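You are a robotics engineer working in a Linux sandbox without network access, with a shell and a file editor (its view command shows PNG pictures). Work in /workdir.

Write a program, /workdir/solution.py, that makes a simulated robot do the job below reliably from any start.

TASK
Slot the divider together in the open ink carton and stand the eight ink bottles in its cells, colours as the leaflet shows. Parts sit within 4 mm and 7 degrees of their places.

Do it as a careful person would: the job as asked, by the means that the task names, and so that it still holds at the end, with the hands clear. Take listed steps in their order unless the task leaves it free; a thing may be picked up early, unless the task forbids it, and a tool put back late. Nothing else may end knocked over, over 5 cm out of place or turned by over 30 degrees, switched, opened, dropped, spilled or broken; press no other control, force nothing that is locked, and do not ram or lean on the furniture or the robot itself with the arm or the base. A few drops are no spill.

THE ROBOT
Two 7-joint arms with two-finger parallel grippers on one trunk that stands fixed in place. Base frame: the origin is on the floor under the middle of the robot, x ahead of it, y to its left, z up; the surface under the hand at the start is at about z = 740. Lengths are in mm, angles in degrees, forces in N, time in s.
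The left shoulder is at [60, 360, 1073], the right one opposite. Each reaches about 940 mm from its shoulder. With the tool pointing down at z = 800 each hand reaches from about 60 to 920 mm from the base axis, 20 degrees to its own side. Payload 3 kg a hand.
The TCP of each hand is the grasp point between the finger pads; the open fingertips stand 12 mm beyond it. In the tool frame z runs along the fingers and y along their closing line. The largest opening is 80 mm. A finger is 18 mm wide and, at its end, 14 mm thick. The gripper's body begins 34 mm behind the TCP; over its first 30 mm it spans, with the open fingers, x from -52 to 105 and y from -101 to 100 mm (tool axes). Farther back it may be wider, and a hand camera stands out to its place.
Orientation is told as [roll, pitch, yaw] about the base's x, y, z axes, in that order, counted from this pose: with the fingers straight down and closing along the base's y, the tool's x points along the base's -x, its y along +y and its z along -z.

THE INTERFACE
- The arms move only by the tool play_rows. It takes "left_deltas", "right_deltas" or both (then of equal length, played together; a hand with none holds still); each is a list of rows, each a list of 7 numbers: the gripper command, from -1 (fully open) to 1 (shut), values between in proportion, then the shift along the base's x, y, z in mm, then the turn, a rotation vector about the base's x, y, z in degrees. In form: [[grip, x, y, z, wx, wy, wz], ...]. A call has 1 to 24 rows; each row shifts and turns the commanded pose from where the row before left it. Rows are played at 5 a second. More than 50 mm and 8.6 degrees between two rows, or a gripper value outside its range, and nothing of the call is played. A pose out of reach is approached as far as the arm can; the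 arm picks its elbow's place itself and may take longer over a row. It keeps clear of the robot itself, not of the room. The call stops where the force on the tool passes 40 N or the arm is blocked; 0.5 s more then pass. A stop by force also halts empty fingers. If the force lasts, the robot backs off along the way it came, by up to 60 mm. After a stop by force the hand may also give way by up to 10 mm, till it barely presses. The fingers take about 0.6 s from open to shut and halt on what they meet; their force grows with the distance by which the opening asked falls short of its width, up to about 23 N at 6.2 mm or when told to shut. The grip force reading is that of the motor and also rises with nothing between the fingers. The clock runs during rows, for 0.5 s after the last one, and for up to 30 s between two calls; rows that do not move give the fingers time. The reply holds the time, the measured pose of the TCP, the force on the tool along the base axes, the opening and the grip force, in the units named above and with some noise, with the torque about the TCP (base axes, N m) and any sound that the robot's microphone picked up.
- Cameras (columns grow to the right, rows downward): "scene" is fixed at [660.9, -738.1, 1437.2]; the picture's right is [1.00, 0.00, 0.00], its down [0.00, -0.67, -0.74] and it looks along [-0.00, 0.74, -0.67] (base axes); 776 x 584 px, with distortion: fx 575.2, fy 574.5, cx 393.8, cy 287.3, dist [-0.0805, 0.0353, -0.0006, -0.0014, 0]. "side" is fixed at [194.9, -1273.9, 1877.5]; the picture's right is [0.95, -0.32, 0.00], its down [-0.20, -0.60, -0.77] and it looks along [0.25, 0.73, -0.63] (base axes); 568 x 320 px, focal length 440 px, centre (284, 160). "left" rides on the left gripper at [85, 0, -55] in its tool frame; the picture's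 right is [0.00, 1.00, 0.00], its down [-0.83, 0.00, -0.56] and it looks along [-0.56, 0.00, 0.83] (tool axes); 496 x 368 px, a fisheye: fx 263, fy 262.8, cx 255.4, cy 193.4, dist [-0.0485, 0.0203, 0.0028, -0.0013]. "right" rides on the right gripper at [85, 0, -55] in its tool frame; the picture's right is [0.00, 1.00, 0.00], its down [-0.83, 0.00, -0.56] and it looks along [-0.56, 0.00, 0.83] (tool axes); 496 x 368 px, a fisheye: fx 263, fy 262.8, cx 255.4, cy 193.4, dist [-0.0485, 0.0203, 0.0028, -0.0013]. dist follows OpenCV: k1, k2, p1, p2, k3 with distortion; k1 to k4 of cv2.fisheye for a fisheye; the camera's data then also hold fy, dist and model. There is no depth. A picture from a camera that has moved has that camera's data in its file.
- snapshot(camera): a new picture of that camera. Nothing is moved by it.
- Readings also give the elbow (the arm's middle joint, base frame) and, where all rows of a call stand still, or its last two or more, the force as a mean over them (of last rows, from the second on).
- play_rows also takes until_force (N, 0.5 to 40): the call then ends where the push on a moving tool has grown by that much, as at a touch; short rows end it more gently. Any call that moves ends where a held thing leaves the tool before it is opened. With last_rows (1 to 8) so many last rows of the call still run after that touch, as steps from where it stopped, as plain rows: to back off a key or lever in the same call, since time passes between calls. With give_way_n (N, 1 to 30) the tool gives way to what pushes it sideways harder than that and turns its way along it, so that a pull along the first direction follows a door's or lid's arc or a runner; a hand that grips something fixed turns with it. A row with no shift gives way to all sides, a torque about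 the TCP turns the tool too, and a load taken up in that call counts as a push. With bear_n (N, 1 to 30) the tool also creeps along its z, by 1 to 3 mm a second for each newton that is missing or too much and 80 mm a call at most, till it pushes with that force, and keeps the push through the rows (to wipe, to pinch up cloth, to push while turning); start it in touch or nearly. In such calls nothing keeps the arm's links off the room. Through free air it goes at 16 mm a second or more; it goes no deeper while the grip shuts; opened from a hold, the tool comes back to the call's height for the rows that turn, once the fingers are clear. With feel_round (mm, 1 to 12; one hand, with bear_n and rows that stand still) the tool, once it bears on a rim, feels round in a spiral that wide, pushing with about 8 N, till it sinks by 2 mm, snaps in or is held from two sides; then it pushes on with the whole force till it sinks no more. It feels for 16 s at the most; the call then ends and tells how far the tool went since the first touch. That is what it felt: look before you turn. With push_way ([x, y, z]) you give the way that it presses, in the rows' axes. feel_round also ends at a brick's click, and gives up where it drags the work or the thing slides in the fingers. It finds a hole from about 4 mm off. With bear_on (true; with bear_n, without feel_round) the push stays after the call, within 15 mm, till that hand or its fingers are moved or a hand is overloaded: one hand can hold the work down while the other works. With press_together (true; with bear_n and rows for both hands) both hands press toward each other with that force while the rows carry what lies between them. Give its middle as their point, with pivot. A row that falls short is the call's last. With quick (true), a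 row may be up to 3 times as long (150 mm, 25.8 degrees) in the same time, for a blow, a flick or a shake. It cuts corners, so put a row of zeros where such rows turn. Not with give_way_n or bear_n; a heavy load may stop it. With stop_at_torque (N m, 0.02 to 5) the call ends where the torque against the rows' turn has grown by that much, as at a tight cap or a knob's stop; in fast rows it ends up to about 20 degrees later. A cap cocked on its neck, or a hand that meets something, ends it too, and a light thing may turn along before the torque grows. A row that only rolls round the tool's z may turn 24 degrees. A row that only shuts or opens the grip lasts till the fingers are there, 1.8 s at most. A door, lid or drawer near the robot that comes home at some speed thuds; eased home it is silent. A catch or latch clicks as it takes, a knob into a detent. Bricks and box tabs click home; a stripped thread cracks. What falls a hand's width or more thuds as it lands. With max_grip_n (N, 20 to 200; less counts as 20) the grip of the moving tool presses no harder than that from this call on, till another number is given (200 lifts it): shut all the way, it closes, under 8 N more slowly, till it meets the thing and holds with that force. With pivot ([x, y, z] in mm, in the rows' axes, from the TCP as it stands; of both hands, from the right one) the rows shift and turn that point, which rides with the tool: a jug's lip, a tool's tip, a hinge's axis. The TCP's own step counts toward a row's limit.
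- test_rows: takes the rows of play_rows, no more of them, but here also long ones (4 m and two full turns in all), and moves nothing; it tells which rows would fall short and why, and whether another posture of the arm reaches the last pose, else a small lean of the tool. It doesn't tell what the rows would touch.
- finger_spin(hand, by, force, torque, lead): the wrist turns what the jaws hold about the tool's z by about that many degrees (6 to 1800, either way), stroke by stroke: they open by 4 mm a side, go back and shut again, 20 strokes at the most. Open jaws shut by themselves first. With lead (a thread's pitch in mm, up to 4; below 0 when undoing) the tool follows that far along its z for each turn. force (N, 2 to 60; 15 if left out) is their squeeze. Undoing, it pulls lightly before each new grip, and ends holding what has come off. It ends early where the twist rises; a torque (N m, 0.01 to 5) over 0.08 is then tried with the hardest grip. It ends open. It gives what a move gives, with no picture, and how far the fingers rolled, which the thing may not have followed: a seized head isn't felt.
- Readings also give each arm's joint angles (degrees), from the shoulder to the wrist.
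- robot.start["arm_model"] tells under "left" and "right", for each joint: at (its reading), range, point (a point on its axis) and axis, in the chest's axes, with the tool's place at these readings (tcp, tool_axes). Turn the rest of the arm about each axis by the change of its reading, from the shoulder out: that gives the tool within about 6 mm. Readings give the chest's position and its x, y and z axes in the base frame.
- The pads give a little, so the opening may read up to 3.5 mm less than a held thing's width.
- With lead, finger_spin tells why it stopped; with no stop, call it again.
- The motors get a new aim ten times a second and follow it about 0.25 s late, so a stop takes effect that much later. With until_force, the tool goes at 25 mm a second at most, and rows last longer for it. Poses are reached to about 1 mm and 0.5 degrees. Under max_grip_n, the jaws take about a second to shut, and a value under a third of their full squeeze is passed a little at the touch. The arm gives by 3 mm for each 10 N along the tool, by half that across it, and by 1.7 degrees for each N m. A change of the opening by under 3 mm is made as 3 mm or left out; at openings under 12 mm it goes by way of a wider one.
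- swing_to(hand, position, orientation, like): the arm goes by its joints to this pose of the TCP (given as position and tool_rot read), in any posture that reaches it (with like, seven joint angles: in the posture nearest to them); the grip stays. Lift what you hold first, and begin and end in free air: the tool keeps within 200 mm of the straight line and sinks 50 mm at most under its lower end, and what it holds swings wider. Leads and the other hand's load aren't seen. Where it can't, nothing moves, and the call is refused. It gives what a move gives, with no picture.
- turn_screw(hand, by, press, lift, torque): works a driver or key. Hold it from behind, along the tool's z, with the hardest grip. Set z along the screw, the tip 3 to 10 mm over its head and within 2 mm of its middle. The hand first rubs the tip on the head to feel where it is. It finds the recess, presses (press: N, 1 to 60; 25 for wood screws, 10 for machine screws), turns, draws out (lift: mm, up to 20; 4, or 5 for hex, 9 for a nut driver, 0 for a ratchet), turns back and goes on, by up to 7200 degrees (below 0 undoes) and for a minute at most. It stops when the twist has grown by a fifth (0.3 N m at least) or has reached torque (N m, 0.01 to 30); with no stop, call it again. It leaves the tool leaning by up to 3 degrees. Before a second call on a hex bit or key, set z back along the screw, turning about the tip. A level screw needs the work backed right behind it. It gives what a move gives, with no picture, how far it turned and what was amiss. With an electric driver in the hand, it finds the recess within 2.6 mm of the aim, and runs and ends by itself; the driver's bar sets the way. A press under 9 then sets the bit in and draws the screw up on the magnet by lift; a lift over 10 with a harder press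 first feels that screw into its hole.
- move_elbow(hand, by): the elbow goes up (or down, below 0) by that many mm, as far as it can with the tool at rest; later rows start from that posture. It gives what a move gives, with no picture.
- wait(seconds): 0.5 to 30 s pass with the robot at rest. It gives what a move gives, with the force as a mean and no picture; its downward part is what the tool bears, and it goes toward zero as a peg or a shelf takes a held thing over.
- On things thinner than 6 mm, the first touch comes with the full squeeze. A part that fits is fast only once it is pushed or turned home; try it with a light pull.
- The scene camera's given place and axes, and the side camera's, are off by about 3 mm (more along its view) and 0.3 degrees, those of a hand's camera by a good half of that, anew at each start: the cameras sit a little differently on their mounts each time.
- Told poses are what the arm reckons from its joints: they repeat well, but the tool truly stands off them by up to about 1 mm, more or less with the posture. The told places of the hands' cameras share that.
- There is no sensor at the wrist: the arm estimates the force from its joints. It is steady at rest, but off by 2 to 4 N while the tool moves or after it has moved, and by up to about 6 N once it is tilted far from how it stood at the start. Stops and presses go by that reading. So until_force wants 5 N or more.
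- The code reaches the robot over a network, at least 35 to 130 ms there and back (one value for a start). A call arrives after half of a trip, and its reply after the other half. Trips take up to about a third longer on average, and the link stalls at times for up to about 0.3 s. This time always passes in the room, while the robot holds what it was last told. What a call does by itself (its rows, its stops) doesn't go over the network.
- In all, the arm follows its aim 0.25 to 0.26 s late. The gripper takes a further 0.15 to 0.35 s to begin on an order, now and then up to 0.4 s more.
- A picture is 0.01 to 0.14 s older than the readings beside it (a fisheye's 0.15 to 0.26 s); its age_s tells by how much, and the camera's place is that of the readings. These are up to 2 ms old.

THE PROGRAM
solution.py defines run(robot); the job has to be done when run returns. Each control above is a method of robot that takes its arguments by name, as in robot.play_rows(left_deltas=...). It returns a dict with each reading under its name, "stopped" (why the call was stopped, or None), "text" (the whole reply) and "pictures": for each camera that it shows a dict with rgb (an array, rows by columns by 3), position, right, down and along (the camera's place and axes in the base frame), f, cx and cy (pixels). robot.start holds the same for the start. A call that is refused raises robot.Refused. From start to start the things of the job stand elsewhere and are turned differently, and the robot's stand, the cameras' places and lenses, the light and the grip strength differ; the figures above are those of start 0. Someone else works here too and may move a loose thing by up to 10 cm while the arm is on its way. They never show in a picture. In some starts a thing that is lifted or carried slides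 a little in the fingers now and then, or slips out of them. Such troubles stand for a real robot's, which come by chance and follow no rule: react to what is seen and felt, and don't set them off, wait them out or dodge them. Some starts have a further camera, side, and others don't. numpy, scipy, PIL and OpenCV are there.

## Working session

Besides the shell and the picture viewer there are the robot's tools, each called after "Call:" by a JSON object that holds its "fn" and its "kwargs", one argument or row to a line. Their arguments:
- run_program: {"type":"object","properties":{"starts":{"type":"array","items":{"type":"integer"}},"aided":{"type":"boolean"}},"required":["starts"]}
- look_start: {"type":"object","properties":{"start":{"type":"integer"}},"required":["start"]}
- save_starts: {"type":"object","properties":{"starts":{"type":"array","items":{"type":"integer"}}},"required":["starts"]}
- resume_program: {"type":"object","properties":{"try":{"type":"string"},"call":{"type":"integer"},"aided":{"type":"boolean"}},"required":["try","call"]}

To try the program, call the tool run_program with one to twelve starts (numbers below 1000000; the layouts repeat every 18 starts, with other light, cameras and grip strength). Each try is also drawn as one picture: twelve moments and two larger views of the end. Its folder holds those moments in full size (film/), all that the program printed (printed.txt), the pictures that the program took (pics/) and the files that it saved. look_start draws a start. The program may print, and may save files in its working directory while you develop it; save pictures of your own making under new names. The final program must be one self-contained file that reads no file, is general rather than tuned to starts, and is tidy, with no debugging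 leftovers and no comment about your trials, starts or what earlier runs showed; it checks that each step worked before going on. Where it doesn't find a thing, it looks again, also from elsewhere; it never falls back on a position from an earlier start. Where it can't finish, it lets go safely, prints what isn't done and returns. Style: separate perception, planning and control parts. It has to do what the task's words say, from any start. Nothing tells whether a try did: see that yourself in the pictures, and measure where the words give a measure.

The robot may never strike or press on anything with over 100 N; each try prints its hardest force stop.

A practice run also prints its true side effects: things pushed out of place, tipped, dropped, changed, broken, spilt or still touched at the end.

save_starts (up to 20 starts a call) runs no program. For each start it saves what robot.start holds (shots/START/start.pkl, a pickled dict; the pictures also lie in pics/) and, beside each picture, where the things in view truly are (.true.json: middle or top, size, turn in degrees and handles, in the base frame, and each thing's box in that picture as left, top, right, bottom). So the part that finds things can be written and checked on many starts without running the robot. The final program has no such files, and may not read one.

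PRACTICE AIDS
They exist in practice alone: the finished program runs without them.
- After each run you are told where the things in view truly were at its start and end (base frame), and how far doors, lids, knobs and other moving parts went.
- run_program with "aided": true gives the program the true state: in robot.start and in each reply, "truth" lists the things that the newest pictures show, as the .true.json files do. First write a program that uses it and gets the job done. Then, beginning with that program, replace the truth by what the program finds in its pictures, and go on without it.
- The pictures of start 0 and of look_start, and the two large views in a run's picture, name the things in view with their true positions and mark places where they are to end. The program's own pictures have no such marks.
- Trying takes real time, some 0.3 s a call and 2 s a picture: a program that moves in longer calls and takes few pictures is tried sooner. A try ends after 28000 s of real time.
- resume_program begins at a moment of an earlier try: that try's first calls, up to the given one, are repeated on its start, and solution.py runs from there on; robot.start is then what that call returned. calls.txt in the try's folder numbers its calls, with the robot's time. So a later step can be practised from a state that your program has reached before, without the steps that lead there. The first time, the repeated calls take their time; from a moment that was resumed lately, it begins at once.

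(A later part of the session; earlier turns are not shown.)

```bash
cd /workdir && cat tmp/mk.sh && wc -l src/*.py && cat src/a_head.py src/b_world.py
```

```text
#!/bin/sh
# mk.sh [extra files...] : builds solution.py
cd /workdir; cat src/[a-z]_*.py "$@" > solution.py; python3 -c "import ast;ast.parse(open('solution.py').read())"; wc -l solution.py
  110 src/a_head.py
  276 src/b_world.py
  221 src/c_vision.py
  243 src/d_search.py
  219 src/e_plan.py
  108 src/f_arm.py
  343 src/g_job.py
 1520 total
"""Slots the divider together in the ink carton and fills its cells as the leaflet shows.

The parts of this file: the world model, perception, planning, arm control and the job.
Lengths are in mm and angles in degrees, in the base frame unless a name says otherwise.
"""
import itertools
import math
from collections import Counter
from dataclasses import dataclass, replace
from functools import cached_property, lru_cache

import cv2
import numpy as np
from scipy import ndimage
from scipy.spatial.transform import Rotation

# ============================================================================================
# World model: the measures of the things, their shapes and where they are believed to be
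# ============================================================================================

TABLE = 739.0
CARTON_LONG, CARTON_WIDE, CARTON_HIGH, WALL, CELL = 165.0, 85.0, 54.0, 4.0, 40.0
STRIP_LENGTH = {'long': 156.0, 'short': 76.0}
STRIP_HIGH, STRIP_THICK, SLOT_MOUTH, CHAMFER = 48.0, 3.0, 7.6, (3.0, 6.0)
RACK_WIDE, RACK_LONG, RACK_HIGH, RACK_FLOOR = 110.0, 186.0, 22.0, 8.0
RIDGE_WIDE, GROOVE_WIDE, GROOVES = 8.5, 5.0, (-75.0, -25.0, 25.0, 75.0)
BOTTLE_HIGH, BOTTLE_RADIUS, CAP_RADIUS = 86.0, 17.0, 12.0
LABEL_FROM, LABEL_TO, SHOULDER_FROM, CAP_FROM = 11.2, 39.0, 57.0, 68.0
SHEET_WIDE, SHEET_LONG, SHEET_LEAN, STAND_DEEP = 420.0, 303.0, 30.0, 193.0
INKS = ('red', 'green', 'blue', 'black')
X, Y, UP = np.eye(3)


class Trouble(Exception):
    """Something is not as expected; the job goes on after a new look round."""


class NotSeen(Trouble):
    def __init__(self, what):
        super().__init__(f'cannot see {what}')


class NoWay(Trouble):
    def __init__(self, hand):
        super().__init__(f'no clear way found for the {hand} arm')


def unit(degrees):
    return np.array([math.cos(math.radians(degrees)), math.sin(math.radians(degrees)), 0.0])


def heading(vector):
    return math.degrees(math.atan2(vector[1], vector[0]))


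def wrap(degrees, period=360.0):
    return (degrees + period / 2) % period - period / 2


def turn(rotation_vector):
    return Rotation.from_rotvec(np.radians(rotation_vector)).as_matrix()


def length(vectors):
    return np.linalg.norm(vectors, axis=-1)


def normalised(vectors):
    return vectors / (length(vectors)[..., None] + 1e-9)


TOOL_DOWN = np.diag([-1.0, 1.0, -1.0])


@dataclass(frozen=True)
class Pose:
    """A pose of the tool. A positive pitch swings the fingertips away from the camera's side."""
    position: np.ndarray
    yaw: float
    pitch: float = 0.0
    roll: float = 0.0

    @classmethod
    def of(cls, position, axes):
        return cls(position, *Rotation.from_matrix(axes @ TOOL_DOWN).as_euler('ZYX', degrees=True))

    @property
    def angles(self):
        return np.array([self.yaw, self.pitch, self.roll])

    @cached_property
    def axes(self):
        return Rotation.from_euler('ZYX', self.angles, degrees=True).as_matrix() @ TOOL_DOWN

    @property
    def lean(self):
        return math.degrees(math.acos(min(1.0, -self.axes[2, 2])))

    def shifted(self, by):
        return replace(self, position=self.position + by)

    def at_height(self, z):
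        return self.shifted((z - self.position[2]) * UP)

    def drawn_back(self, by):
        return self.shifted(-by * self.axes[:, 2])

    def towards(self, other, share):
        return Pose(self.position + share * (other.position - self.position),
                    *self.angles + share * (other.angles - self.angles))


def box(low, high, rounding=0.0):
    """A solid: its middle, its half sizes and the radius of its upright edges."""
    low, high = np.array(low, float), np.array(high, float)
    return np.r_[(low + high) / 2, (high - low) / 2, rounding]


def block(long, wide, bottom, top, y=0.0):
    return box((-long / 2, y - wide / 2, bottom), (long / 2, y + wide / 2, top))


def cylinder(radius, bottom, top):
    return box((-radius, -radius, bottom), (radius, radius, top), radius)


def solid_distance(solid, points):
    """Signed distance of points from a solid, both in the same frame."""
    rounding = solid[6]
    over = np.abs(points - solid[:3]) - solid[3:6]
    a, b = over[..., 0] + rounding, over[..., 1] + rounding
    side = np.hypot(np.maximum(a, 0), np.maximum(b, 0)) + np.minimum(np.maximum(a, b), 0) - rounding
    end = over[..., 2]
    return np.hypot(np.maximum(side, 0), np.maximum(end, 0)) + np.minimum(np.maximum(side, end), 0)


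def line(start, end, step):
    """Samples along an edge, each a point followed by the edge's direction."""
    start, end = np.array(start, float), np.array(end, float)
    count = max(3, round(length(end - start) / step))
    points = start + np.outer((np.arange(count) + 0.5) / count, end - start)
    return np.hstack([points, np.tile(normalised(end - start), (count, 1))])


def circle(radius, z, count=32):
    spokes = np.array([unit(360 * i / count) for i in range(count)])
    return np.hstack([radius * spokes + z * UP, np.cross(UP, spokes)])


CORNERS = np.array(list(itertools.product((-1, 1), repeat=3)))


def box_edges(solid, step):
    return np.vstack([line(solid[:3] + solid[3:6] * a, solid[:3] + solid[3:6] * b, step)
                      for a, b in itertools.combinations(CORNERS, 2) if a @ b == 1])


@dataclass(frozen=True)
class Shape:
    """The solids and the sharp edges of a kind of thing, about the middle of its foot."""
    solids: list
    edges: np.ndarray
    round_parts: tuple = ()

    def outline(self, eye):
        """The sharp edges and the contours of the round parts, as seen from eye."""
        contours = []
        for radius, bottom, top in self.round_parts:
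            spread = math.degrees(math.acos(min(1.0, radius / max(1.0, length(eye[:2])))))
            for sign in (-1, 1):
                foot = radius * unit(heading(eye) + sign * spread)
                contours.append(line(foot + bottom * UP, foot + top * UP, 3))
        return np.vstack([self.edges, *contours])


def carton_shape():
    long, wide = CARTON_LONG / 2, CARTON_WIDE / 2
    solids = [block(CARTON_LONG, CARTON_WIDE, 0, WALL)]
    for sign in (-1, 1):
        solids.append(block(CARTON_LONG, WALL, 0, CARTON_HIGH, sign * (wide - WALL / 2)))
        solids.append(box((sign * (long - WALL / 2) - WALL / 2, -wide, 0),
                          (sign * (long - WALL / 2) + WALL / 2, wide, CARTON_HIGH)))
    hollow = box_edges(block(CARTON_LONG - 2 * WALL, CARTON_WIDE - 2 * WALL, WALL, CARTON_HIGH), 4)
    outside = box_edges(block(CARTON_LONG, CARTON_WIDE, 0, CARTON_HIGH), 4)
    return Shape(solids, np.vstack([outside, hollow[hollow[:, 2] == CARTON_HIGH]]))


def rack_shape():
    solids = [block(RACK_WIDE, RACK_LONG, 0, RACK_FLOOR)]
    solids += [block(RACK_WIDE, RIDGE_WIDE, RACK_FLOOR, RACK_HIGH,
                     groove + sign * (GROOVE_WIDE + RIDGE_WIDE) / 2)
               for groove in GROOVES for sign in (-1, 1)]
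    return Shape(solids, np.vstack([box_edges(solids[0], 5)] + [box_edges(s, 12) for s in solids[1:]]))


def strip_shape(kind):
    end, half = STRIP_LENGTH[kind] / 2, STRIP_THICK / 2
    mouths = [slot + side * SLOT_MOUTH / 2 for slot in (-CELL, 0, CELL) for side in (-1, 1)]
    top = [(x, STRIP_HIGH) for x in (-end, *(mouths if kind == 'long' else ()), end)]
    rest = [top[-1], (end, CHAMFER[1]), (end - CHAMFER[0], 0), (CHAMFER[0] - end, 0), (-end, CHAMFER[1]), top[0]]
    sides = [*zip(top[::2], top[1::2]), *zip(rest, rest[1:])]
    edges = [line((a[0], y, a[1]), (b[0], y, b[1]), 4) for a, b in sides for y in (-half, half)]
    edges += [line((x, -0.8, z), (x, 0.8, z), 0.4) for x, z in top + rest[1:-1]]
    return Shape([block(2 * end, STRIP_THICK, 0, STRIP_HIGH)], np.vstack(edges))


def bottle_shape():
    solids = [cylinder(BOTTLE_RADIUS, 0, SHOULDER_FROM + 2), cylinder(CAP_RADIUS, 0, BOTTLE_HIGH)]
    rings = [circle(BOTTLE_RADIUS, z) for z in (3, LABEL_FROM, LABEL_TO)]
    return Shape(solids, np.vstack([*rings, circle(CAP_RADIUS - 0.2, BOTTLE_HIGH - 0.2)]),
                 ((BOTTLE_RADIUS, 4, SHOULDER_FROM - 2), (CAP_RADIUS, CAP_FROM, BOTTLE_HIGH)))


def leaflet_shape():
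    edges = box_edges(box((-SHEET_WIDE / 2, 0, 0), (SHEET_WIDE / 2, 1, SHEET_LONG)), 8)
    stand = box((-SHEET_WIDE / 2, 0, 0), (SHEET_WIDE / 2, STAND_DEEP, SHEET_LONG))
    return Shape([stand], edges[edges[:, 1] == 0])


SHAPES = {'carton': carton_shape(), 'rack': rack_shape(), 'bottle': bottle_shape(),
          'long': strip_shape('long'), 'short': strip_shape('short'), 'leaflet': leaflet_shape()}


FINGER = [box((-9, 0, -5), (9, 14, 11)), box((-10, 8, -18), (10, 21, -5)), box((-11, 12, -34), (11, 26, -18))]
HAND = [box((-21, -101, -60), (21, 101, -34)), box((-32, -104, -112), (32, 104, -60)),
        box((-54, -20, -84), (-26, 20, -43)), box((72, -15, -84), (112, 15, -48)),
        box((21, -15, -100), (112, 15, -70)), cylinder(70, -260, -112)]


def fingers(opening):
    return [(solid + np.r_[0, opening / 2, np.zeros(5)]) * (1, sign, 1, 1, 1, 1, 1)
            for solid in FINGER for sign in (-1, 1)]


@lru_cache
def gripper_shape(opening):
    edges = [box_edges(solid, 5) for solid in fingers(opening)] + [box_edges(solid, 14) for solid in HAND[:-1]]
    return Shape(fingers(opening) + HAND, np.vstack(edges + [circle(70, z, 16) for z in (-112, -185, -260)]))


@dataclass(eq=False)
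class Thing:
    kind: str
    position: np.ndarray
    axes: np.ndarray
    colour: str = 'card'
    opening: float = 0.0

    @property
    def shape(self):
        return gripper_shape(round(self.opening)) if self.kind == 'gripper' else SHAPES[self.kind]

    @property
    def name(self):
        return {'bottle': f'{self.colour} bottle', 'long': 'long strip', 'short': 'short strip'}.get(self.kind, self.kind)

    @property
    def yaw(self):
        return heading(self.axes[:, 0])

    @property
    def upright(self):
        return self.axes[2, 2] > 0.9

    @property
    def middle(self):
        return self.to_base((BOTTLE_HIGH if self.kind == 'bottle' else STRIP_HIGH) / 2 * UP)

    @cached_property
    def points(self):
        return self.to_base(self.shape.edges[:, :3])

    @cached_property
    def bounds(self):
        return self.points.min(0), self.points.max(0)

    def to_base(self, points):
        return np.asarray(points) @ self.axes.T + self.position

    def to_own(self, points):
        return (points - self.position) @ self.axes

    def seen_from(self, frame):
        """This thing in the axes of frame, which is a pose or another thing."""
        return replace(self, position=(self.position - frame.position) @ frame.axes, axes=frame.axes.T @ self.axes)

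    def riding_on(self, frame):
        """The reverse of seen_from."""
        return replace(self, position=frame.position + frame.axes @ self.position, axes=frame.axes @ self.axes)

    def following(self, old, new):
        """This thing after the one that it rests on has gone from old to new."""
        return self.seen_from(old).riding_on(new)

    def gap(self, other, enough=40.0):
        """The distance between two things, told exactly only below enough."""
        gap = enough
        for a, b in ((self, other), (other, self)):
            low, high = a.bounds
            near = b.points[((b.points > low - gap) & (b.points < high + gap)).all(1)]
            if len(near):
                gap = min(gap, a.distance(near).min())
        return gap

    def distance(self, points):
        own = self.to_own(points)
        return np.min([solid_distance(solid, own) for solid in self.shape.solids], axis=0)

    def hides(self, points, eye):
        """Tells for each point whether this thing lies between it and eye."""
        starts = self.to_own(points)
        rays = self.to_own(eye) - starts + 1e-9
        hidden = np.zeros(len(points), bool)
        for solid in self.shape.solids:
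            a, b = (solid[:3] - solid[3:6] - starts) / rays, (solid[:3] + solid[3:6] - starts) / rays
            enters, leaves = np.minimum(a, b).max(1).clip(0, 1), np.maximum(a, b).min(1).clip(0, 1)
            hit = np.flatnonzero(leaves > enters)
            if len(hit):
                along = np.linspace(enters[hit], leaves[hit], 7)[1:-1, :, None]
                hidden[hit] |= solid_distance(solid, starts[hit] + along * rays[hit]).min(0) < -0.25
        return hidden


def resting(kind, colour, spot, yaw, lying=False):
    """A thing on the table. A lying one has its middle over spot and its top toward yaw + 90."""
    foot, axes = np.array([spot[0], spot[1], TABLE]), turn(yaw * UP)
    if kind == 'leaflet':
        axes = axes @ turn(-SHEET_LEAN * X)
    elif lying:
        high, thick = (BOTTLE_HIGH, 2 * BOTTLE_RADIUS) if kind == 'bottle' else (STRIP_HIGH, STRIP_THICK)
        axes = axes @ turn(-90 * X)
        foot += thick / 2 * UP - high / 2 * axes[:, 2]
    return Thing(kind, foot, axes, colour)


@dataclass(eq=False)
class Place:
    """A place in the carton. The leaflet's steps are done in the order of their numbers."""
    step: int
    part: Thing
    filled: bool = False

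    def suits(self, thing):
        return (thing.kind, thing.colour) == (self.part.kind, self.part.colour)


def places_for(rows):
    """The places of all parts, from the colours of the carton's back row and front row."""
    places = [Place(1, Thing('long', WALL * UP, np.eye(3)))]
    places += [Place(3 if x else 2, Thing('short', np.array([x, 0, WALL]), turn(90 * UP))) for x in (0, -CELL, CELL)]
    for step, y, row in zip((4, 5), (CELL / 2, -CELL / 2), rows):
        places += [Place(step, Thing('bottle', np.array([(column - 1.5) * CELL, y, WALL]), np.eye(3), colour))
                   for column, colour in enumerate(row)]
    return places


class World:
    def __init__(self):
        self.carton = self.rack = self.leaflet = self.wall = None
        self.places = []
        self.loose = []
        self.free_table = []

    def seat(self, place):
        return place.part.riding_on(self.carton)

    def open_places(self):
        return [place for place in self.places if not place.filled]

    def things(self, but=None):
        seated = [self.seat(place) for place in self.places if place.filled]
        return [thing for thing in (self.carton, self.rack, self.leaflet, *self.loose, *seated)
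                if thing and thing is not but]

    def grooves(self, kind):
        """A strip of this kind in each groove of the rack."""
        return [Thing(kind, np.array([0, y, RACK_FLOOR]), np.eye(3)).riding_on(self.rack) for y in GROOVES]

    def in_rack(self, thing):
        x, y, z = self.rack.to_own(thing.position)
        return (thing.kind != 'bottle' and abs(thing.axes[:, 0] @ self.rack.axes[:, 0]) > 0.99 and thing.upright
                and abs(x) < RACK_WIDE / 2 and abs(y) < RACK_LONG / 2 and z < RACK_FLOOR + 3)

    def is_ready(self, thing):
        """Tells whether a part stands so that it can go straight to its place."""
        return thing.upright if thing.kind == 'bottle' else self.in_rack(thing)
```

```bash
cd /workdir && cat src/c_vision.py src/d_search.py
```

```text
# ============================================================================================
# Perception: colours and edges in the hand cameras' pictures
# ============================================================================================

# Mean and spread of log(red / green), log(blue / green) and log brightness, less the table's.
COLOURS = [
    ('table', (0.0, 0.0, -0.05), (0.06, 0.05, 0.45)),
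    ('red', (1.25, -0.06, -0.55), (0.22, 0.09, 0.55)),
    ('green', (-0.36, -0.42, -0.6), (0.2, 0.1, 0.55)),
    ('blue', (0.0, 0.58, -0.55), (0.16, 0.13, 0.55)),
    ('black', (0.26, 0.02, -1.1), (0.1, 0.07, 0.45)),
    ('paper', (0.32, -0.1, 0.15), (0.1, 0.08, 0.4)),
    ('brown', (0.58, -0.32, -0.45), (0.12, 0.12, 0.6)),
    ('brown', (0.8, -0.58, -0.45), (0.17, 0.16, 0.7)),
]
# The rack's wood is a pinker brown than the card of the carton and the strips.
PINKNESS, WOOD_FROM = (1.1, 1.0, 0.0), 0.29
CAMERA_PLACE = np.array([85.0, 0.0, -55.0])
CAMERA_AXES = turn(-34.2 * Y) @ turn(90 * UP)


def sample(image, pixels):
    """The image's values at these pixels; zero outside it."""
    flat = pixels.reshape(-1, pixels.shape[-2], 2).astype(np.float32)
    values = cv2.remap(image, flat, None, cv2.INTER_LINEAR)
    return values.reshape(pixels.shape[:-1] + image.shape[2:])


class View:
    """A picture of a hand camera, with the tool's pose and opening when it was taken."""

    def __init__(self, picture, opening, mount_error):
        self.rgb = np.asarray(picture['rgb'], np.float32)
        self.axes = np.column_stack([picture['right'], picture['down'], picture['along']])
        tool_axes = self.axes @ CAMERA_AXES.T
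        self.tool = Thing('gripper', picture['position'] - tool_axes @ CAMERA_PLACE, tool_axes, opening=opening)
        self.eye = picture['position'] + tool_axes @ mount_error
        self.focal = np.array([picture['f'], picture['fy']])
        self.centre = np.array([picture['cx'], picture['cy']])
        self.distortion = [*picture['dist'][::-1], 1.0]

    def project(self, points):
        rays = (points - self.eye) @ self.axes
        off_axis = length(rays[..., :2]) + 1e-9
        angle = np.minimum(np.arctan2(off_axis, rays[..., 2]), 1.5)
        radius = angle * np.polyval(self.distortion, angle ** 2)
        return rays[..., :2] * (radius / off_axis)[..., None] * self.focal + self.centre

    @cached_property
    def free(self):
        """One where the picture shows the room, zero on the gripper and outside the lens."""
        mask = np.zeros(self.rgb.shape[:2], np.uint8)
        mask[2:-2, 2:-2] = 1
        dark, _ = ndimage.label(self.rgb.max(2) < 6)
        rim = np.isin(dark, [n for n in dark[[0, 0, -1, -1], [0, -1, 0, -1]] if n])
        mask[ndimage.binary_dilation(rim, iterations=4)] = 0
        palm = [box((-21, y, -45), (21, y + 20, -34)) for y in range(-110, 110, 20)]
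        for solid in fingers(self.tool.opening + 1) + palm:
            pixels = self.project(self.tool.to_base(solid[:3] + (solid[3:6] + 0.8) * CORNERS))
            cv2.fillConvexPoly(mask, cv2.convexHull(pixels.round().astype(np.int32)), 0)
        return mask.astype(np.float32)

    @cached_property
    def shares(self):
        """For each colour name, a picture of how likely each pixel is of that colour."""
        red, green, blue = np.log(cv2.GaussianBlur(self.rgb, (0, 0), 0.8) + 5).transpose(2, 0, 1)
        tint = np.dstack([red - green, blue - green, (red + green + blue) / 3])
        coolest = tint[(self.free > 0) & (tint[..., 0] < -0.1) & (np.abs(tint[..., 1]) < 0.25)]
        tint -= np.median(coolest, axis=0) if len(coolest) > 500 else (-0.27, -0.05, 4.5)
        odds = {}
        for name, mean, spread in COLOURS:
            misfit = (((tint - np.float32(mean)) / np.float32(spread)) ** 2).sum(2)
            odds[name] = odds.get(name, 0) + np.exp(-misfit / 2)
        total = sum(odds.values()) + 1e-4
        odds['wood'] = odds['brown'] * (0.5 + 8 * (tint @ np.float32(PINKNESS) - WOOD_FROM)).clip(0, 1)
        odds['card'] = odds['brown'] - odds['wood']
        return {name: value / total * self.free for name, value in odds.items()}

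    @cached_property
    def gradients(self):
        """Colour gradients along the columns and the rows, relative to the light nearby."""
        smooth = cv2.GaussianBlur(self.rgb, (0, 0), 0.7)
        light = cv2.GaussianBlur(self.rgb.mean(2), (0, 0), 5)[..., None] + 25
        return [cv2.Sobel(smooth, cv2.CV_32F, dx, 1 - dx) / (8 * light) for dx in (1, 0)]


PROFILE_STEP = 0.5
EDGE_CONTRAST = 0.05


@dataclass
class Matches:
    """The edges in the pictures across the outline of a thing, one row for each sample."""
    offsets: np.ndarray
    strength: np.ndarray
    peaks: np.ndarray
    slopes: np.ndarray


def match_outline(thing, views, motions, pivot, window, others, samples=None):
    """Looks for edges across the thing's outline, as far as the motions in window could take it."""
    found = []
    for view in views:
        own = thing.shape.outline(thing.to_own(view.eye)) if samples is None else samples
        points, directions = thing.to_base(own[:, :3]), own[:, 3:] @ thing.axes.T
        pixels = view.project(points)
        along = view.project(points + directions) - pixels
        seen = length(along) * length(points - view.eye) > 0.2 * view.focal[0]
        if samples is None:
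            seen &= sample(view.free, pixels) > 0.5
            for other in (thing, *others):
                seen[seen] = ~other.hides(points[seen], view.eye)
        if seen.any():
            points, pixels, along = points[seen], pixels[seen], normalised(along[seen])
            across = along[:, ::-1] * (1, -1)
            shifts = motions[:, None, :3] + np.cross(np.radians(motions[:, None, 3:]), points - pivot)
            slopes = ((view.project(points + 0.1 * shifts) - pixels) * across).sum(2).T * 10
            found.append((view, pixels, along, across, slopes))
    if not found:
        return None
    slopes = np.vstack([entry[4] for entry in found])
    reach = min(50, math.ceil(np.percentile(np.abs(slopes) @ window, 90)) + 3)
    offsets = np.arange(-reach, reach + 0.1, PROFILE_STEP)
    profiles = []
    for view, pixels, along, across, _ in found:
        probes = pixels[:, None] + offsets[:, None] * across[:, None]
        gx, gy = (sum(sample(gradient, probes + step * along[:, None]) for step in (-1.5, 0, 1.5)) / 3
                  for gradient in view.gradients)
        crossing, running = (length(gx * way[:, :1, None] + gy * way[:, 1:, None]) for way in (across, along))
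        profile = np.maximum(crossing - 0.7 * running, 0)
        profiles.append(profile if samples is not None else profile * sample(view.free, probes))
    profile = np.vstack(profiles)
    before, middle, after = profile[:, :-2], profile[:, 1:-1], profile[:, 2:]
    is_peak = (middle >= before) & (middle > after)
    fraction = (after - before) / (2 * (2 * middle - before - after).clip(1e-6))
    strength = is_peak * middle ** 2 / (middle ** 2 + EDGE_CONTRAST ** 2)
    return Matches(offsets[1:-1], strength, offsets[1:-1] + PROFILE_STEP * fraction.clip(-1, 1), slopes)


def likely_motions(matches, window):
    """The few motions on a grid over window that lay the outline on the most edges."""
    steps = 6
    grid = np.stack(np.meshgrid(*[np.linspace(-size, size, 2 * steps + 1) if size else [0.0]
                                  for size in window], indexing='ij'), -1)
    blur = max(0.7, 0.4 * np.median(length(matches.slopes * window)) / steps)
    strength = ndimage.gaussian_filter1d(matches.strength, blur / PROFILE_STEP, axis=1, mode='constant')
    strength[:, [0, -1]] = 0
    shifts = matches.slopes @ grid.reshape(-1, len(window)).T
    columns = ((shifts - matches.offsets[0]) / PROFILE_STEP).round().astype(int).clip(0, strength.shape[1] - 1)
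    score = np.take_along_axis(strength, columns, 1).sum(0).reshape(grid.shape[:-1])
    tops = score == ndimage.maximum_filter(score, 3)
    return grid[tops][np.argsort(-score[tops])[:5]]


def polished(matches, motion, spread):
    """The least-squares motion onto the nearest edges, and how well the samples then lie on them."""
    rows = np.arange(len(matches.slopes))
    for tolerance in (1.8, 1.3, 0.9, 0.9):
        misses = matches.peaks - (matches.slopes @ motion)[:, None]
        pull = matches.strength * np.exp(-0.5 * (misses / tolerance) ** 2)
        nearest = pull.argmax(1)
        weights, targets = pull[rows, nearest], matches.peaks[rows, nearest]
        normal = matches.slopes.T @ (matches.slopes * weights[:, None]) + np.diag(1 / np.square(spread))
        motion = np.linalg.solve(normal, matches.slopes.T @ (weights * targets))
    return motion, weights.mean()


def moved(thing, twist, pivot):
    rotation = turn(twist[3:])
    return replace(thing, position=pivot + rotation @ (thing.position - pivot) + twist[:3],
                   axes=rotation @ thing.axes)


def shift(direction):
    return np.r_[direction, 0, 0, 0]


def spin(axis):
    return np.r_[0, 0, 0, axis]


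def fit(thing, views, freedoms, others=(), pivot=None, samples=None):
    """Moves a thing onto its edges in the views; gives it and the share of its outline found.

    freedoms lists pairs of a motion and how far to search along it.
    """
    motions, window = (np.array(column, float) for column in zip(*freedoms))
    pivot = thing.position if pivot is None else pivot
    support = 0.0
    for share in (1.0, 0.7, 0.0):
        matches = match_outline(thing, views, motions, pivot, share * window, others, samples)
        if matches is None:
            return thing, 0.0
        motion, support = max((polished(matches, start, np.maximum(window, 1.0))
                               for start in [0 * window, *likely_motions(matches, share * window)]),
                              key=lambda result: result[1])
        twist = motion @ motions
        thing, pivot = moved(thing, twist, pivot), pivot + twist[:3]
    return thing, support


def on_table(thing, by, degrees):
    """The freedoms of a thing that rests on the table."""
    return [(shift(unit(thing.yaw)), by), (shift(unit(thing.yaw + 90)), by), (spin(UP), degrees)]


def mount_error(views):
    """How far the camera sits off its told place, in tool axes, from where it sees the open pads."""
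    errors = []
    for view in views:
        y = view.tool.opening / 2
        pad = np.vstack([line((8.5, y + 9.3, -4), (8.5, y + 9.3, 7), 1),
                         line((7, y + 7.95, -5.1), (-7, y + 7.95, -5.1), 1.2),
                         line((8.5, y + 3, 10.2), (8.5, y + 9, 10.2), 1)])
        seen, support = fit(view.tool, [view], [(shift(axis), 6) for axis in view.tool.axes.T],
                            samples=np.vstack([pad, pad * (1, -1, 1, 1, -1, 1)]))
        if support > 0.6:
            errors.append(-view.tool.to_own(seen.position))
    return np.median(errors, axis=0) if errors else np.zeros(3)


# ============================================================================================
# Perception: finding the things
# ============================================================================================

SEARCH_STEP = 4.0
SEARCH_GRID = np.stack(np.meshgrid(np.arange(160, 1200, SEARCH_STEP),
                                   np.arange(-760, 760, SEARCH_STEP), indexing='ij'), -1)


def patch(long, wide, z, y=0.0, counts=(7, 4)):
    return [(a, y + b, z) for a in np.linspace(-long / 2, long / 2, counts[0])
            for b in np.linspace(-wide / 2, wide / 2, counts[1])]


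def border(long, wide, z, y=0.0):
    return [p for p in patch(long, wide, z, y, (7, 7))
            if abs(p[0]) > 0.49 * long or abs(p[1] - y) > 0.49 * wide]


def probes(kind, lying):
    """Points inside and just outside a thing that rests on the table, and the yaws to try."""
    if kind == 'carton':
        inside = [p for z in (3, 52) for p in patch(CARTON_LONG - 8, CARTON_WIDE - 8, z)]
        return inside, border(CARTON_LONG + 14, CARTON_WIDE + 14, 52), range(0, 180, 6)
    if kind == 'rack':
        inside = patch(RACK_WIDE - 8, RACK_LONG - 8, 3, counts=(5, 8))
        return inside, border(RACK_WIDE + 16, RACK_LONG + 16, 17), range(0, 180, 6)
    if kind == 'leaflet':
        slope = math.tan(math.radians(SHEET_LEAN))
        inside = [p for z in (17, 130, 245) for p in patch(SHEET_WIDE - 14, 0, z, z * slope, (14, 1))]
        outside = [p for z in (17, 130, 245) for p in patch(SHEET_WIDE + 16, 0, z, z * slope, (2, 1))]
        return inside, outside + patch(SHEET_WIDE, 0, 3, -8, (6, 1)), range(-150, -30, 4)
    if kind == 'bottle' and lying:
        inside = patch(20, 12, 17, 8, (3, 2)) + patch(12, 18, 17, 29, (2, 3)) + patch(20, 0, 17, -38, (3, 1))
        return inside, border(46, 98, 17) + patch(20, 12, 17, -18, (3, 2)), range(0, 360, 12)
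    if kind == 'bottle':
        inside = [*circle(7, 82, 6)[:, :3], *circle(10, 52, 6)[:, :3]]
        return inside, [*circle(19, 82, 10)[:, :3], *circle(25, 52, 10)[:, :3]], [0]
    long = STRIP_LENGTH[kind]
    return patch(long - 8, STRIP_HIGH - 8, 3), border(long + 12, STRIP_HIGH + 12, 3), range(0, 180, 6)


class Search:
    """Lays the colours of several views over each other, height by height, to find things."""

    def __init__(self, views):
        self.views = views
        self.pixels = {}

    def evidence(self, z, colour):
        """Over the search grid at this height: how surely the colour is there, and how surely not."""
        if z not in self.pixels:
            points = np.dstack([SEARCH_GRID, np.full(SEARCH_GRID.shape[:2], TABLE + z)])
            self.pixels[z] = [view.project(points).astype(np.float32) for view in self.views]
        free, there, table = (np.array([sample(image(view), pixels)
                                        for view, pixels in zip(self.views, self.pixels[z])])
                              for image in (lambda v: v.free, lambda v: v.shares[colour],
                                            lambda v: v.shares['table']))
        return (there.sum(0) - 2 * table.sum(0)) / (free.sum(0) + 0.2), (free - there).max(0)

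    def free_table(self):
        """Spots with nothing but bare table around them."""
        ground = np.dstack([SEARCH_GRID, np.full(SEARCH_GRID.shape[:2], TABLE)])
        bare = np.max([sample(view.shares['table'], view.project(ground)) for view in self.views], axis=0) > 0.3
        roomy = ndimage.distance_transform_edt(ndimage.median_filter(bare, 3)) * SEARCH_STEP > 55
        return SEARCH_GRID[::8, ::8][roomy[::8, ::8]]

    def candidates(self, kind, colour, count, lying=False):
        """The places where a thing of this kind fits the colours best."""
        inside, outside, yaws = probes(kind, lying)
        layers = {z: self.evidence(z, colour) for z in {p[2] for p in [*inside, *outside]}}
        margin, (rows, columns) = 80, SEARCH_GRID.shape[:2]
        layers = {z: [np.pad(image, margin) for image in images] for z, images in layers.items()}
        scores = np.zeros((len(yaws), rows, columns), np.float32)
        for score, yaw in zip(scores, yaws):
            for side, points, weight in ((0, inside, 0.6), (1, outside, 0.4)):
                offsets = (np.array(points) @ turn(yaw * UP).T / SEARCH_STEP).round().astype(int) + margin
                for (i, j, _), point in zip(offsets, points):
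                    score += weight / len(points) * layers[point[2]][side][i:i + rows, j:j + columns]
        best = scores.max(0)
        tops = np.argwhere((best == ndimage.maximum_filter(best, 7)) & (best > 0.5))
        tops = sorted(map(tuple, tops), key=lambda top: -best[top])[:count]
        return [resting(kind, colour, SEARCH_GRID[i, j], yaws[scores[:, i, j].argmax()], lying) for i, j in tops]

    def matches(self, kind, colour, count, lying=False, others=()):
        """The candidates whose outlines are really there, each with its support, the best first."""
        degrees = 0 if kind == 'bottle' and not lying else 8
        found = [fit(guess, self.views, on_table(guess, 12 if kind == 'leaflet' else 8, degrees), others)
                 for guess in self.candidates(kind, colour, count, lying)]
        return sorted((pair for pair in found if is_there(*pair, self.views, others)), key=lambda pair: -pair[1])


LEAST_SUPPORT = {'carton': 0.45, 'rack': 0.33, 'leaflet': 0.45, 'bottle': 0.42, 'long': 0.35, 'short': 0.33}


def ink_share(bottle, views, others=()):
    """How much of a bottle's cap and shoulder shows its colour, in the median of the views."""
    points = bottle.to_base(np.outer((58, 72, 78, 84), UP))
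    shares = []
    for view in views:
        pixels = view.project(points)
        seen = sample(view.free, pixels) > 0.9
        for other in others:
            seen &= ~other.hides(points, view.eye)
        if seen.any():
            colours = ('black', 'paper') if bottle.colour == 'black' else (bottle.colour,)
            shares.append(sum(sample(view.shares[colour], pixels)[seen].mean() for colour in colours))
    return np.median(shares) if shares else 0.0


def is_there(thing, support, views, others=()):
    return support > LEAST_SUPPORT[thing.kind] and (thing.kind != 'bottle' or ink_share(thing, views, others) > 0.55)


def track(thing, views, others, by=7.0):
    """The thing where the views show it, close to where it was believed to be, or None."""
    freedoms = on_table(thing, by, 0 if thing.kind == 'bottle' and thing.upright else 4)
    if thing.kind == 'carton':
        thing = replace(thing, position=np.array([*thing.position[:2], TABLE]))
        freedoms.append((shift(UP), 0))
    seen, support = fit(thing, views, freedoms, others, thing.middle)
    return seen if is_there(seen, support, views, others) else None


def track_held(load, view):
    """How a bottle now sits in the fingers, in tool axes, or None if the view does not show it."""
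    bottle = load.riding_on(view.tool)
    closing, along = view.tool.axes[:, 1], bottle.axes[:, 2]
    freedoms = [(shift(np.cross(closing, along)), 6), (shift(along), 7), (shift(closing), 0), (spin(closing), 8)]
    seen, support = fit(bottle, [view], freedoms, pivot=view.tool.position)
    return seen.seen_from(view.tool) if is_there(seen, support, [view]) else None


def find_fixtures(world, search):
    """Finds the carton, the rack and the leaflet; the carton keeps its back row."""
    back = world.carton.yaw if world.carton else -90.0
    for kind, colour in (('carton', 'brown'), ('rack', 'brown'), ('leaflet', 'paper')):
        others = [world.carton] if kind == 'rack' else []
        found = [thing for thing, _ in search.matches(kind, colour, 4)
                 if all(thing.gap(other) > -2 for other in others)]
        if not found:
            raise NotSeen(f'the {kind}')
        thing = found[0]
        if kind == 'carton':
            thing = resting(kind, colour, thing.position, back + wrap(thing.yaw - back, 180))
        setattr(world, kind, thing)


PANEL_MIDDLE, PANEL_PITCH = np.array([150.0, 0.0, 67.0]), 22.3


def read_leaflet(leaflet, views):
    """The colours of the back row and the front row in the leaflet's view from above."""
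    discs = np.array([[(column - 1.5, 0, row) for column in range(4)] for row in (0.5, -0.5)]) * PANEL_PITCH
    spots = circle(3.5, 0, 6)[:, [0, 2, 1]]
    best, rows = 0.5, None
    for view in views:
        for du, dv in itertools.product(range(-12, 13, 2), repeat=2):
            pixels = view.project(leaflet.to_base(PANEL_MIDDLE + (du, 0, dv) + discs[:, :, None] + spots))
            shares = np.array([sample(view.shares[ink], pixels).mean(2) for ink in INKS])
            if shares.max(0).min() > best and len(set(shares.argmax(0).flat)) > 1:
                best, rows = shares.max(0).min(), [[INKS[i] for i in row] for row in shares.argmax(0)]
    if rows is None:
        raise NotSeen("the leaflet's view from above")
    return rows


def card_cover(faces, normals, views):
    """For each set of points on a flat face: how much of it shows card, less what shows through it."""
    cover = total = 0.0
    for view in views:
        rays = faces.mean(1) - view.eye
        area = np.abs((rays * normals).sum(-1)) / length(rays) ** 3
        pixels = view.project(faces)
        shares = view.shares
        cover += area * sample(shares['card'] - shares['wood'] - shares['table'], pixels).mean(1)
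        total += area * sample(view.free, pixels).mean(1)
    return cover / (total + 1e-7)


def slid_in_groove(strip, views):
    """The strip moved along its groove to where card covers most of its face, and that cover."""
    slides, end = np.arange(-40.0, 40.1, 0.5), STRIP_LENGTH[strip.kind] / 2
    face = strip.to_base([(x, 0, z) for x in np.arange(1 - end, end, 2) for z in (27, 35, 43)])
    cover = card_cover(face + np.outer(slides, strip.axes[:, 0])[:, None], strip.axes[:, 1], views)
    slide = slides[cover > cover.max() - 0.04].mean()
    return replace(strip, position=strip.to_base(slide * X * (abs(slide) > 2.5))), cover.max()


def strips_in_rack(world, views):
    """The strips that stand in the grooves, each with how well it is seen."""
    strips = []
    for guesses in zip(world.grooves('long'), world.grooves('short')):
        long, short = (slid_in_groove(guess, views) for guess in guesses)
        if short[1] > 0.2:
            strips.append(long if long[1] > short[1] - 0.3 else short)
    return strips


def bottles_in_open_cells(world, views, colour):
    guesses = [replace(world.seat(place), colour=colour) for place in world.open_places() if place.part.kind == 'bottle']
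    found = [fit(guess, views, on_table(guess, 2, 0), world.things()) for guess in guesses]
    return [pair for pair in found if is_there(*pair, views, world.things())]


def find_loose_parts(world, search, held, thoroughly):
    """Finds the parts that the open places still need, apart from those in the hands."""
    world.loose = []
    wanted = Counter((place.part.kind, place.part.colour) for place in world.open_places())
    wanted -= Counter((thing.kind, thing.colour) for thing in held)
    racked = strips_in_rack(world, search.views)

    def take_best(found, key):
        for thing, _ in sorted(found, key=lambda pair: -pair[1]):
            if wanted[key] and thing.kind == key[0] and all(thing.gap(other) > -3 for other in world.things()):
                world.loose.append(thing)
                wanted[key] -= 1

    for key in list(wanted):
        kind, colour = key
        if kind == 'bottle':
            take_best(search.matches(kind, colour, 5) + search.matches(kind, colour, 2, lying=True), key)
        else:
            take_best(racked, key)
    for key in list(+wanted) if thoroughly else []:
        kind, colour = key
        take_best(search.matches(kind, colour, 6, True, world.things()), key)
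        if kind == 'bottle':
            take_best(search.matches(kind, colour, 6, False, world.things()), key)
            take_best(bottles_in_open_cells(world, search.views, colour), key)
    return [Thing(kind, np.zeros(3), np.eye(3), colour).name for kind, colour in (+wanted).elements()]


def is_seated(world, place, views):
    """Tells whether the part is in its place. For a strip it takes views along and across it."""
    seat = world.seat(place)
    others = [thing for thing in world.things() if length(thing.middle - seat.middle) > 1 or thing.kind != seat.kind]
    freedoms = (on_table(seat, 3, 0) if seat.kind == 'bottle' else
                [(shift(seat.axes[:, 1]), 3), (shift(UP), 5), (spin(UP), 3), (spin(seat.axes[:, 1]), 0)])
    seen, support = fit(seat, views, freedoms, others, seat.middle)
    return is_there(seen, support, views, others) and length(seen.middle - seat.middle) < 3.5
```

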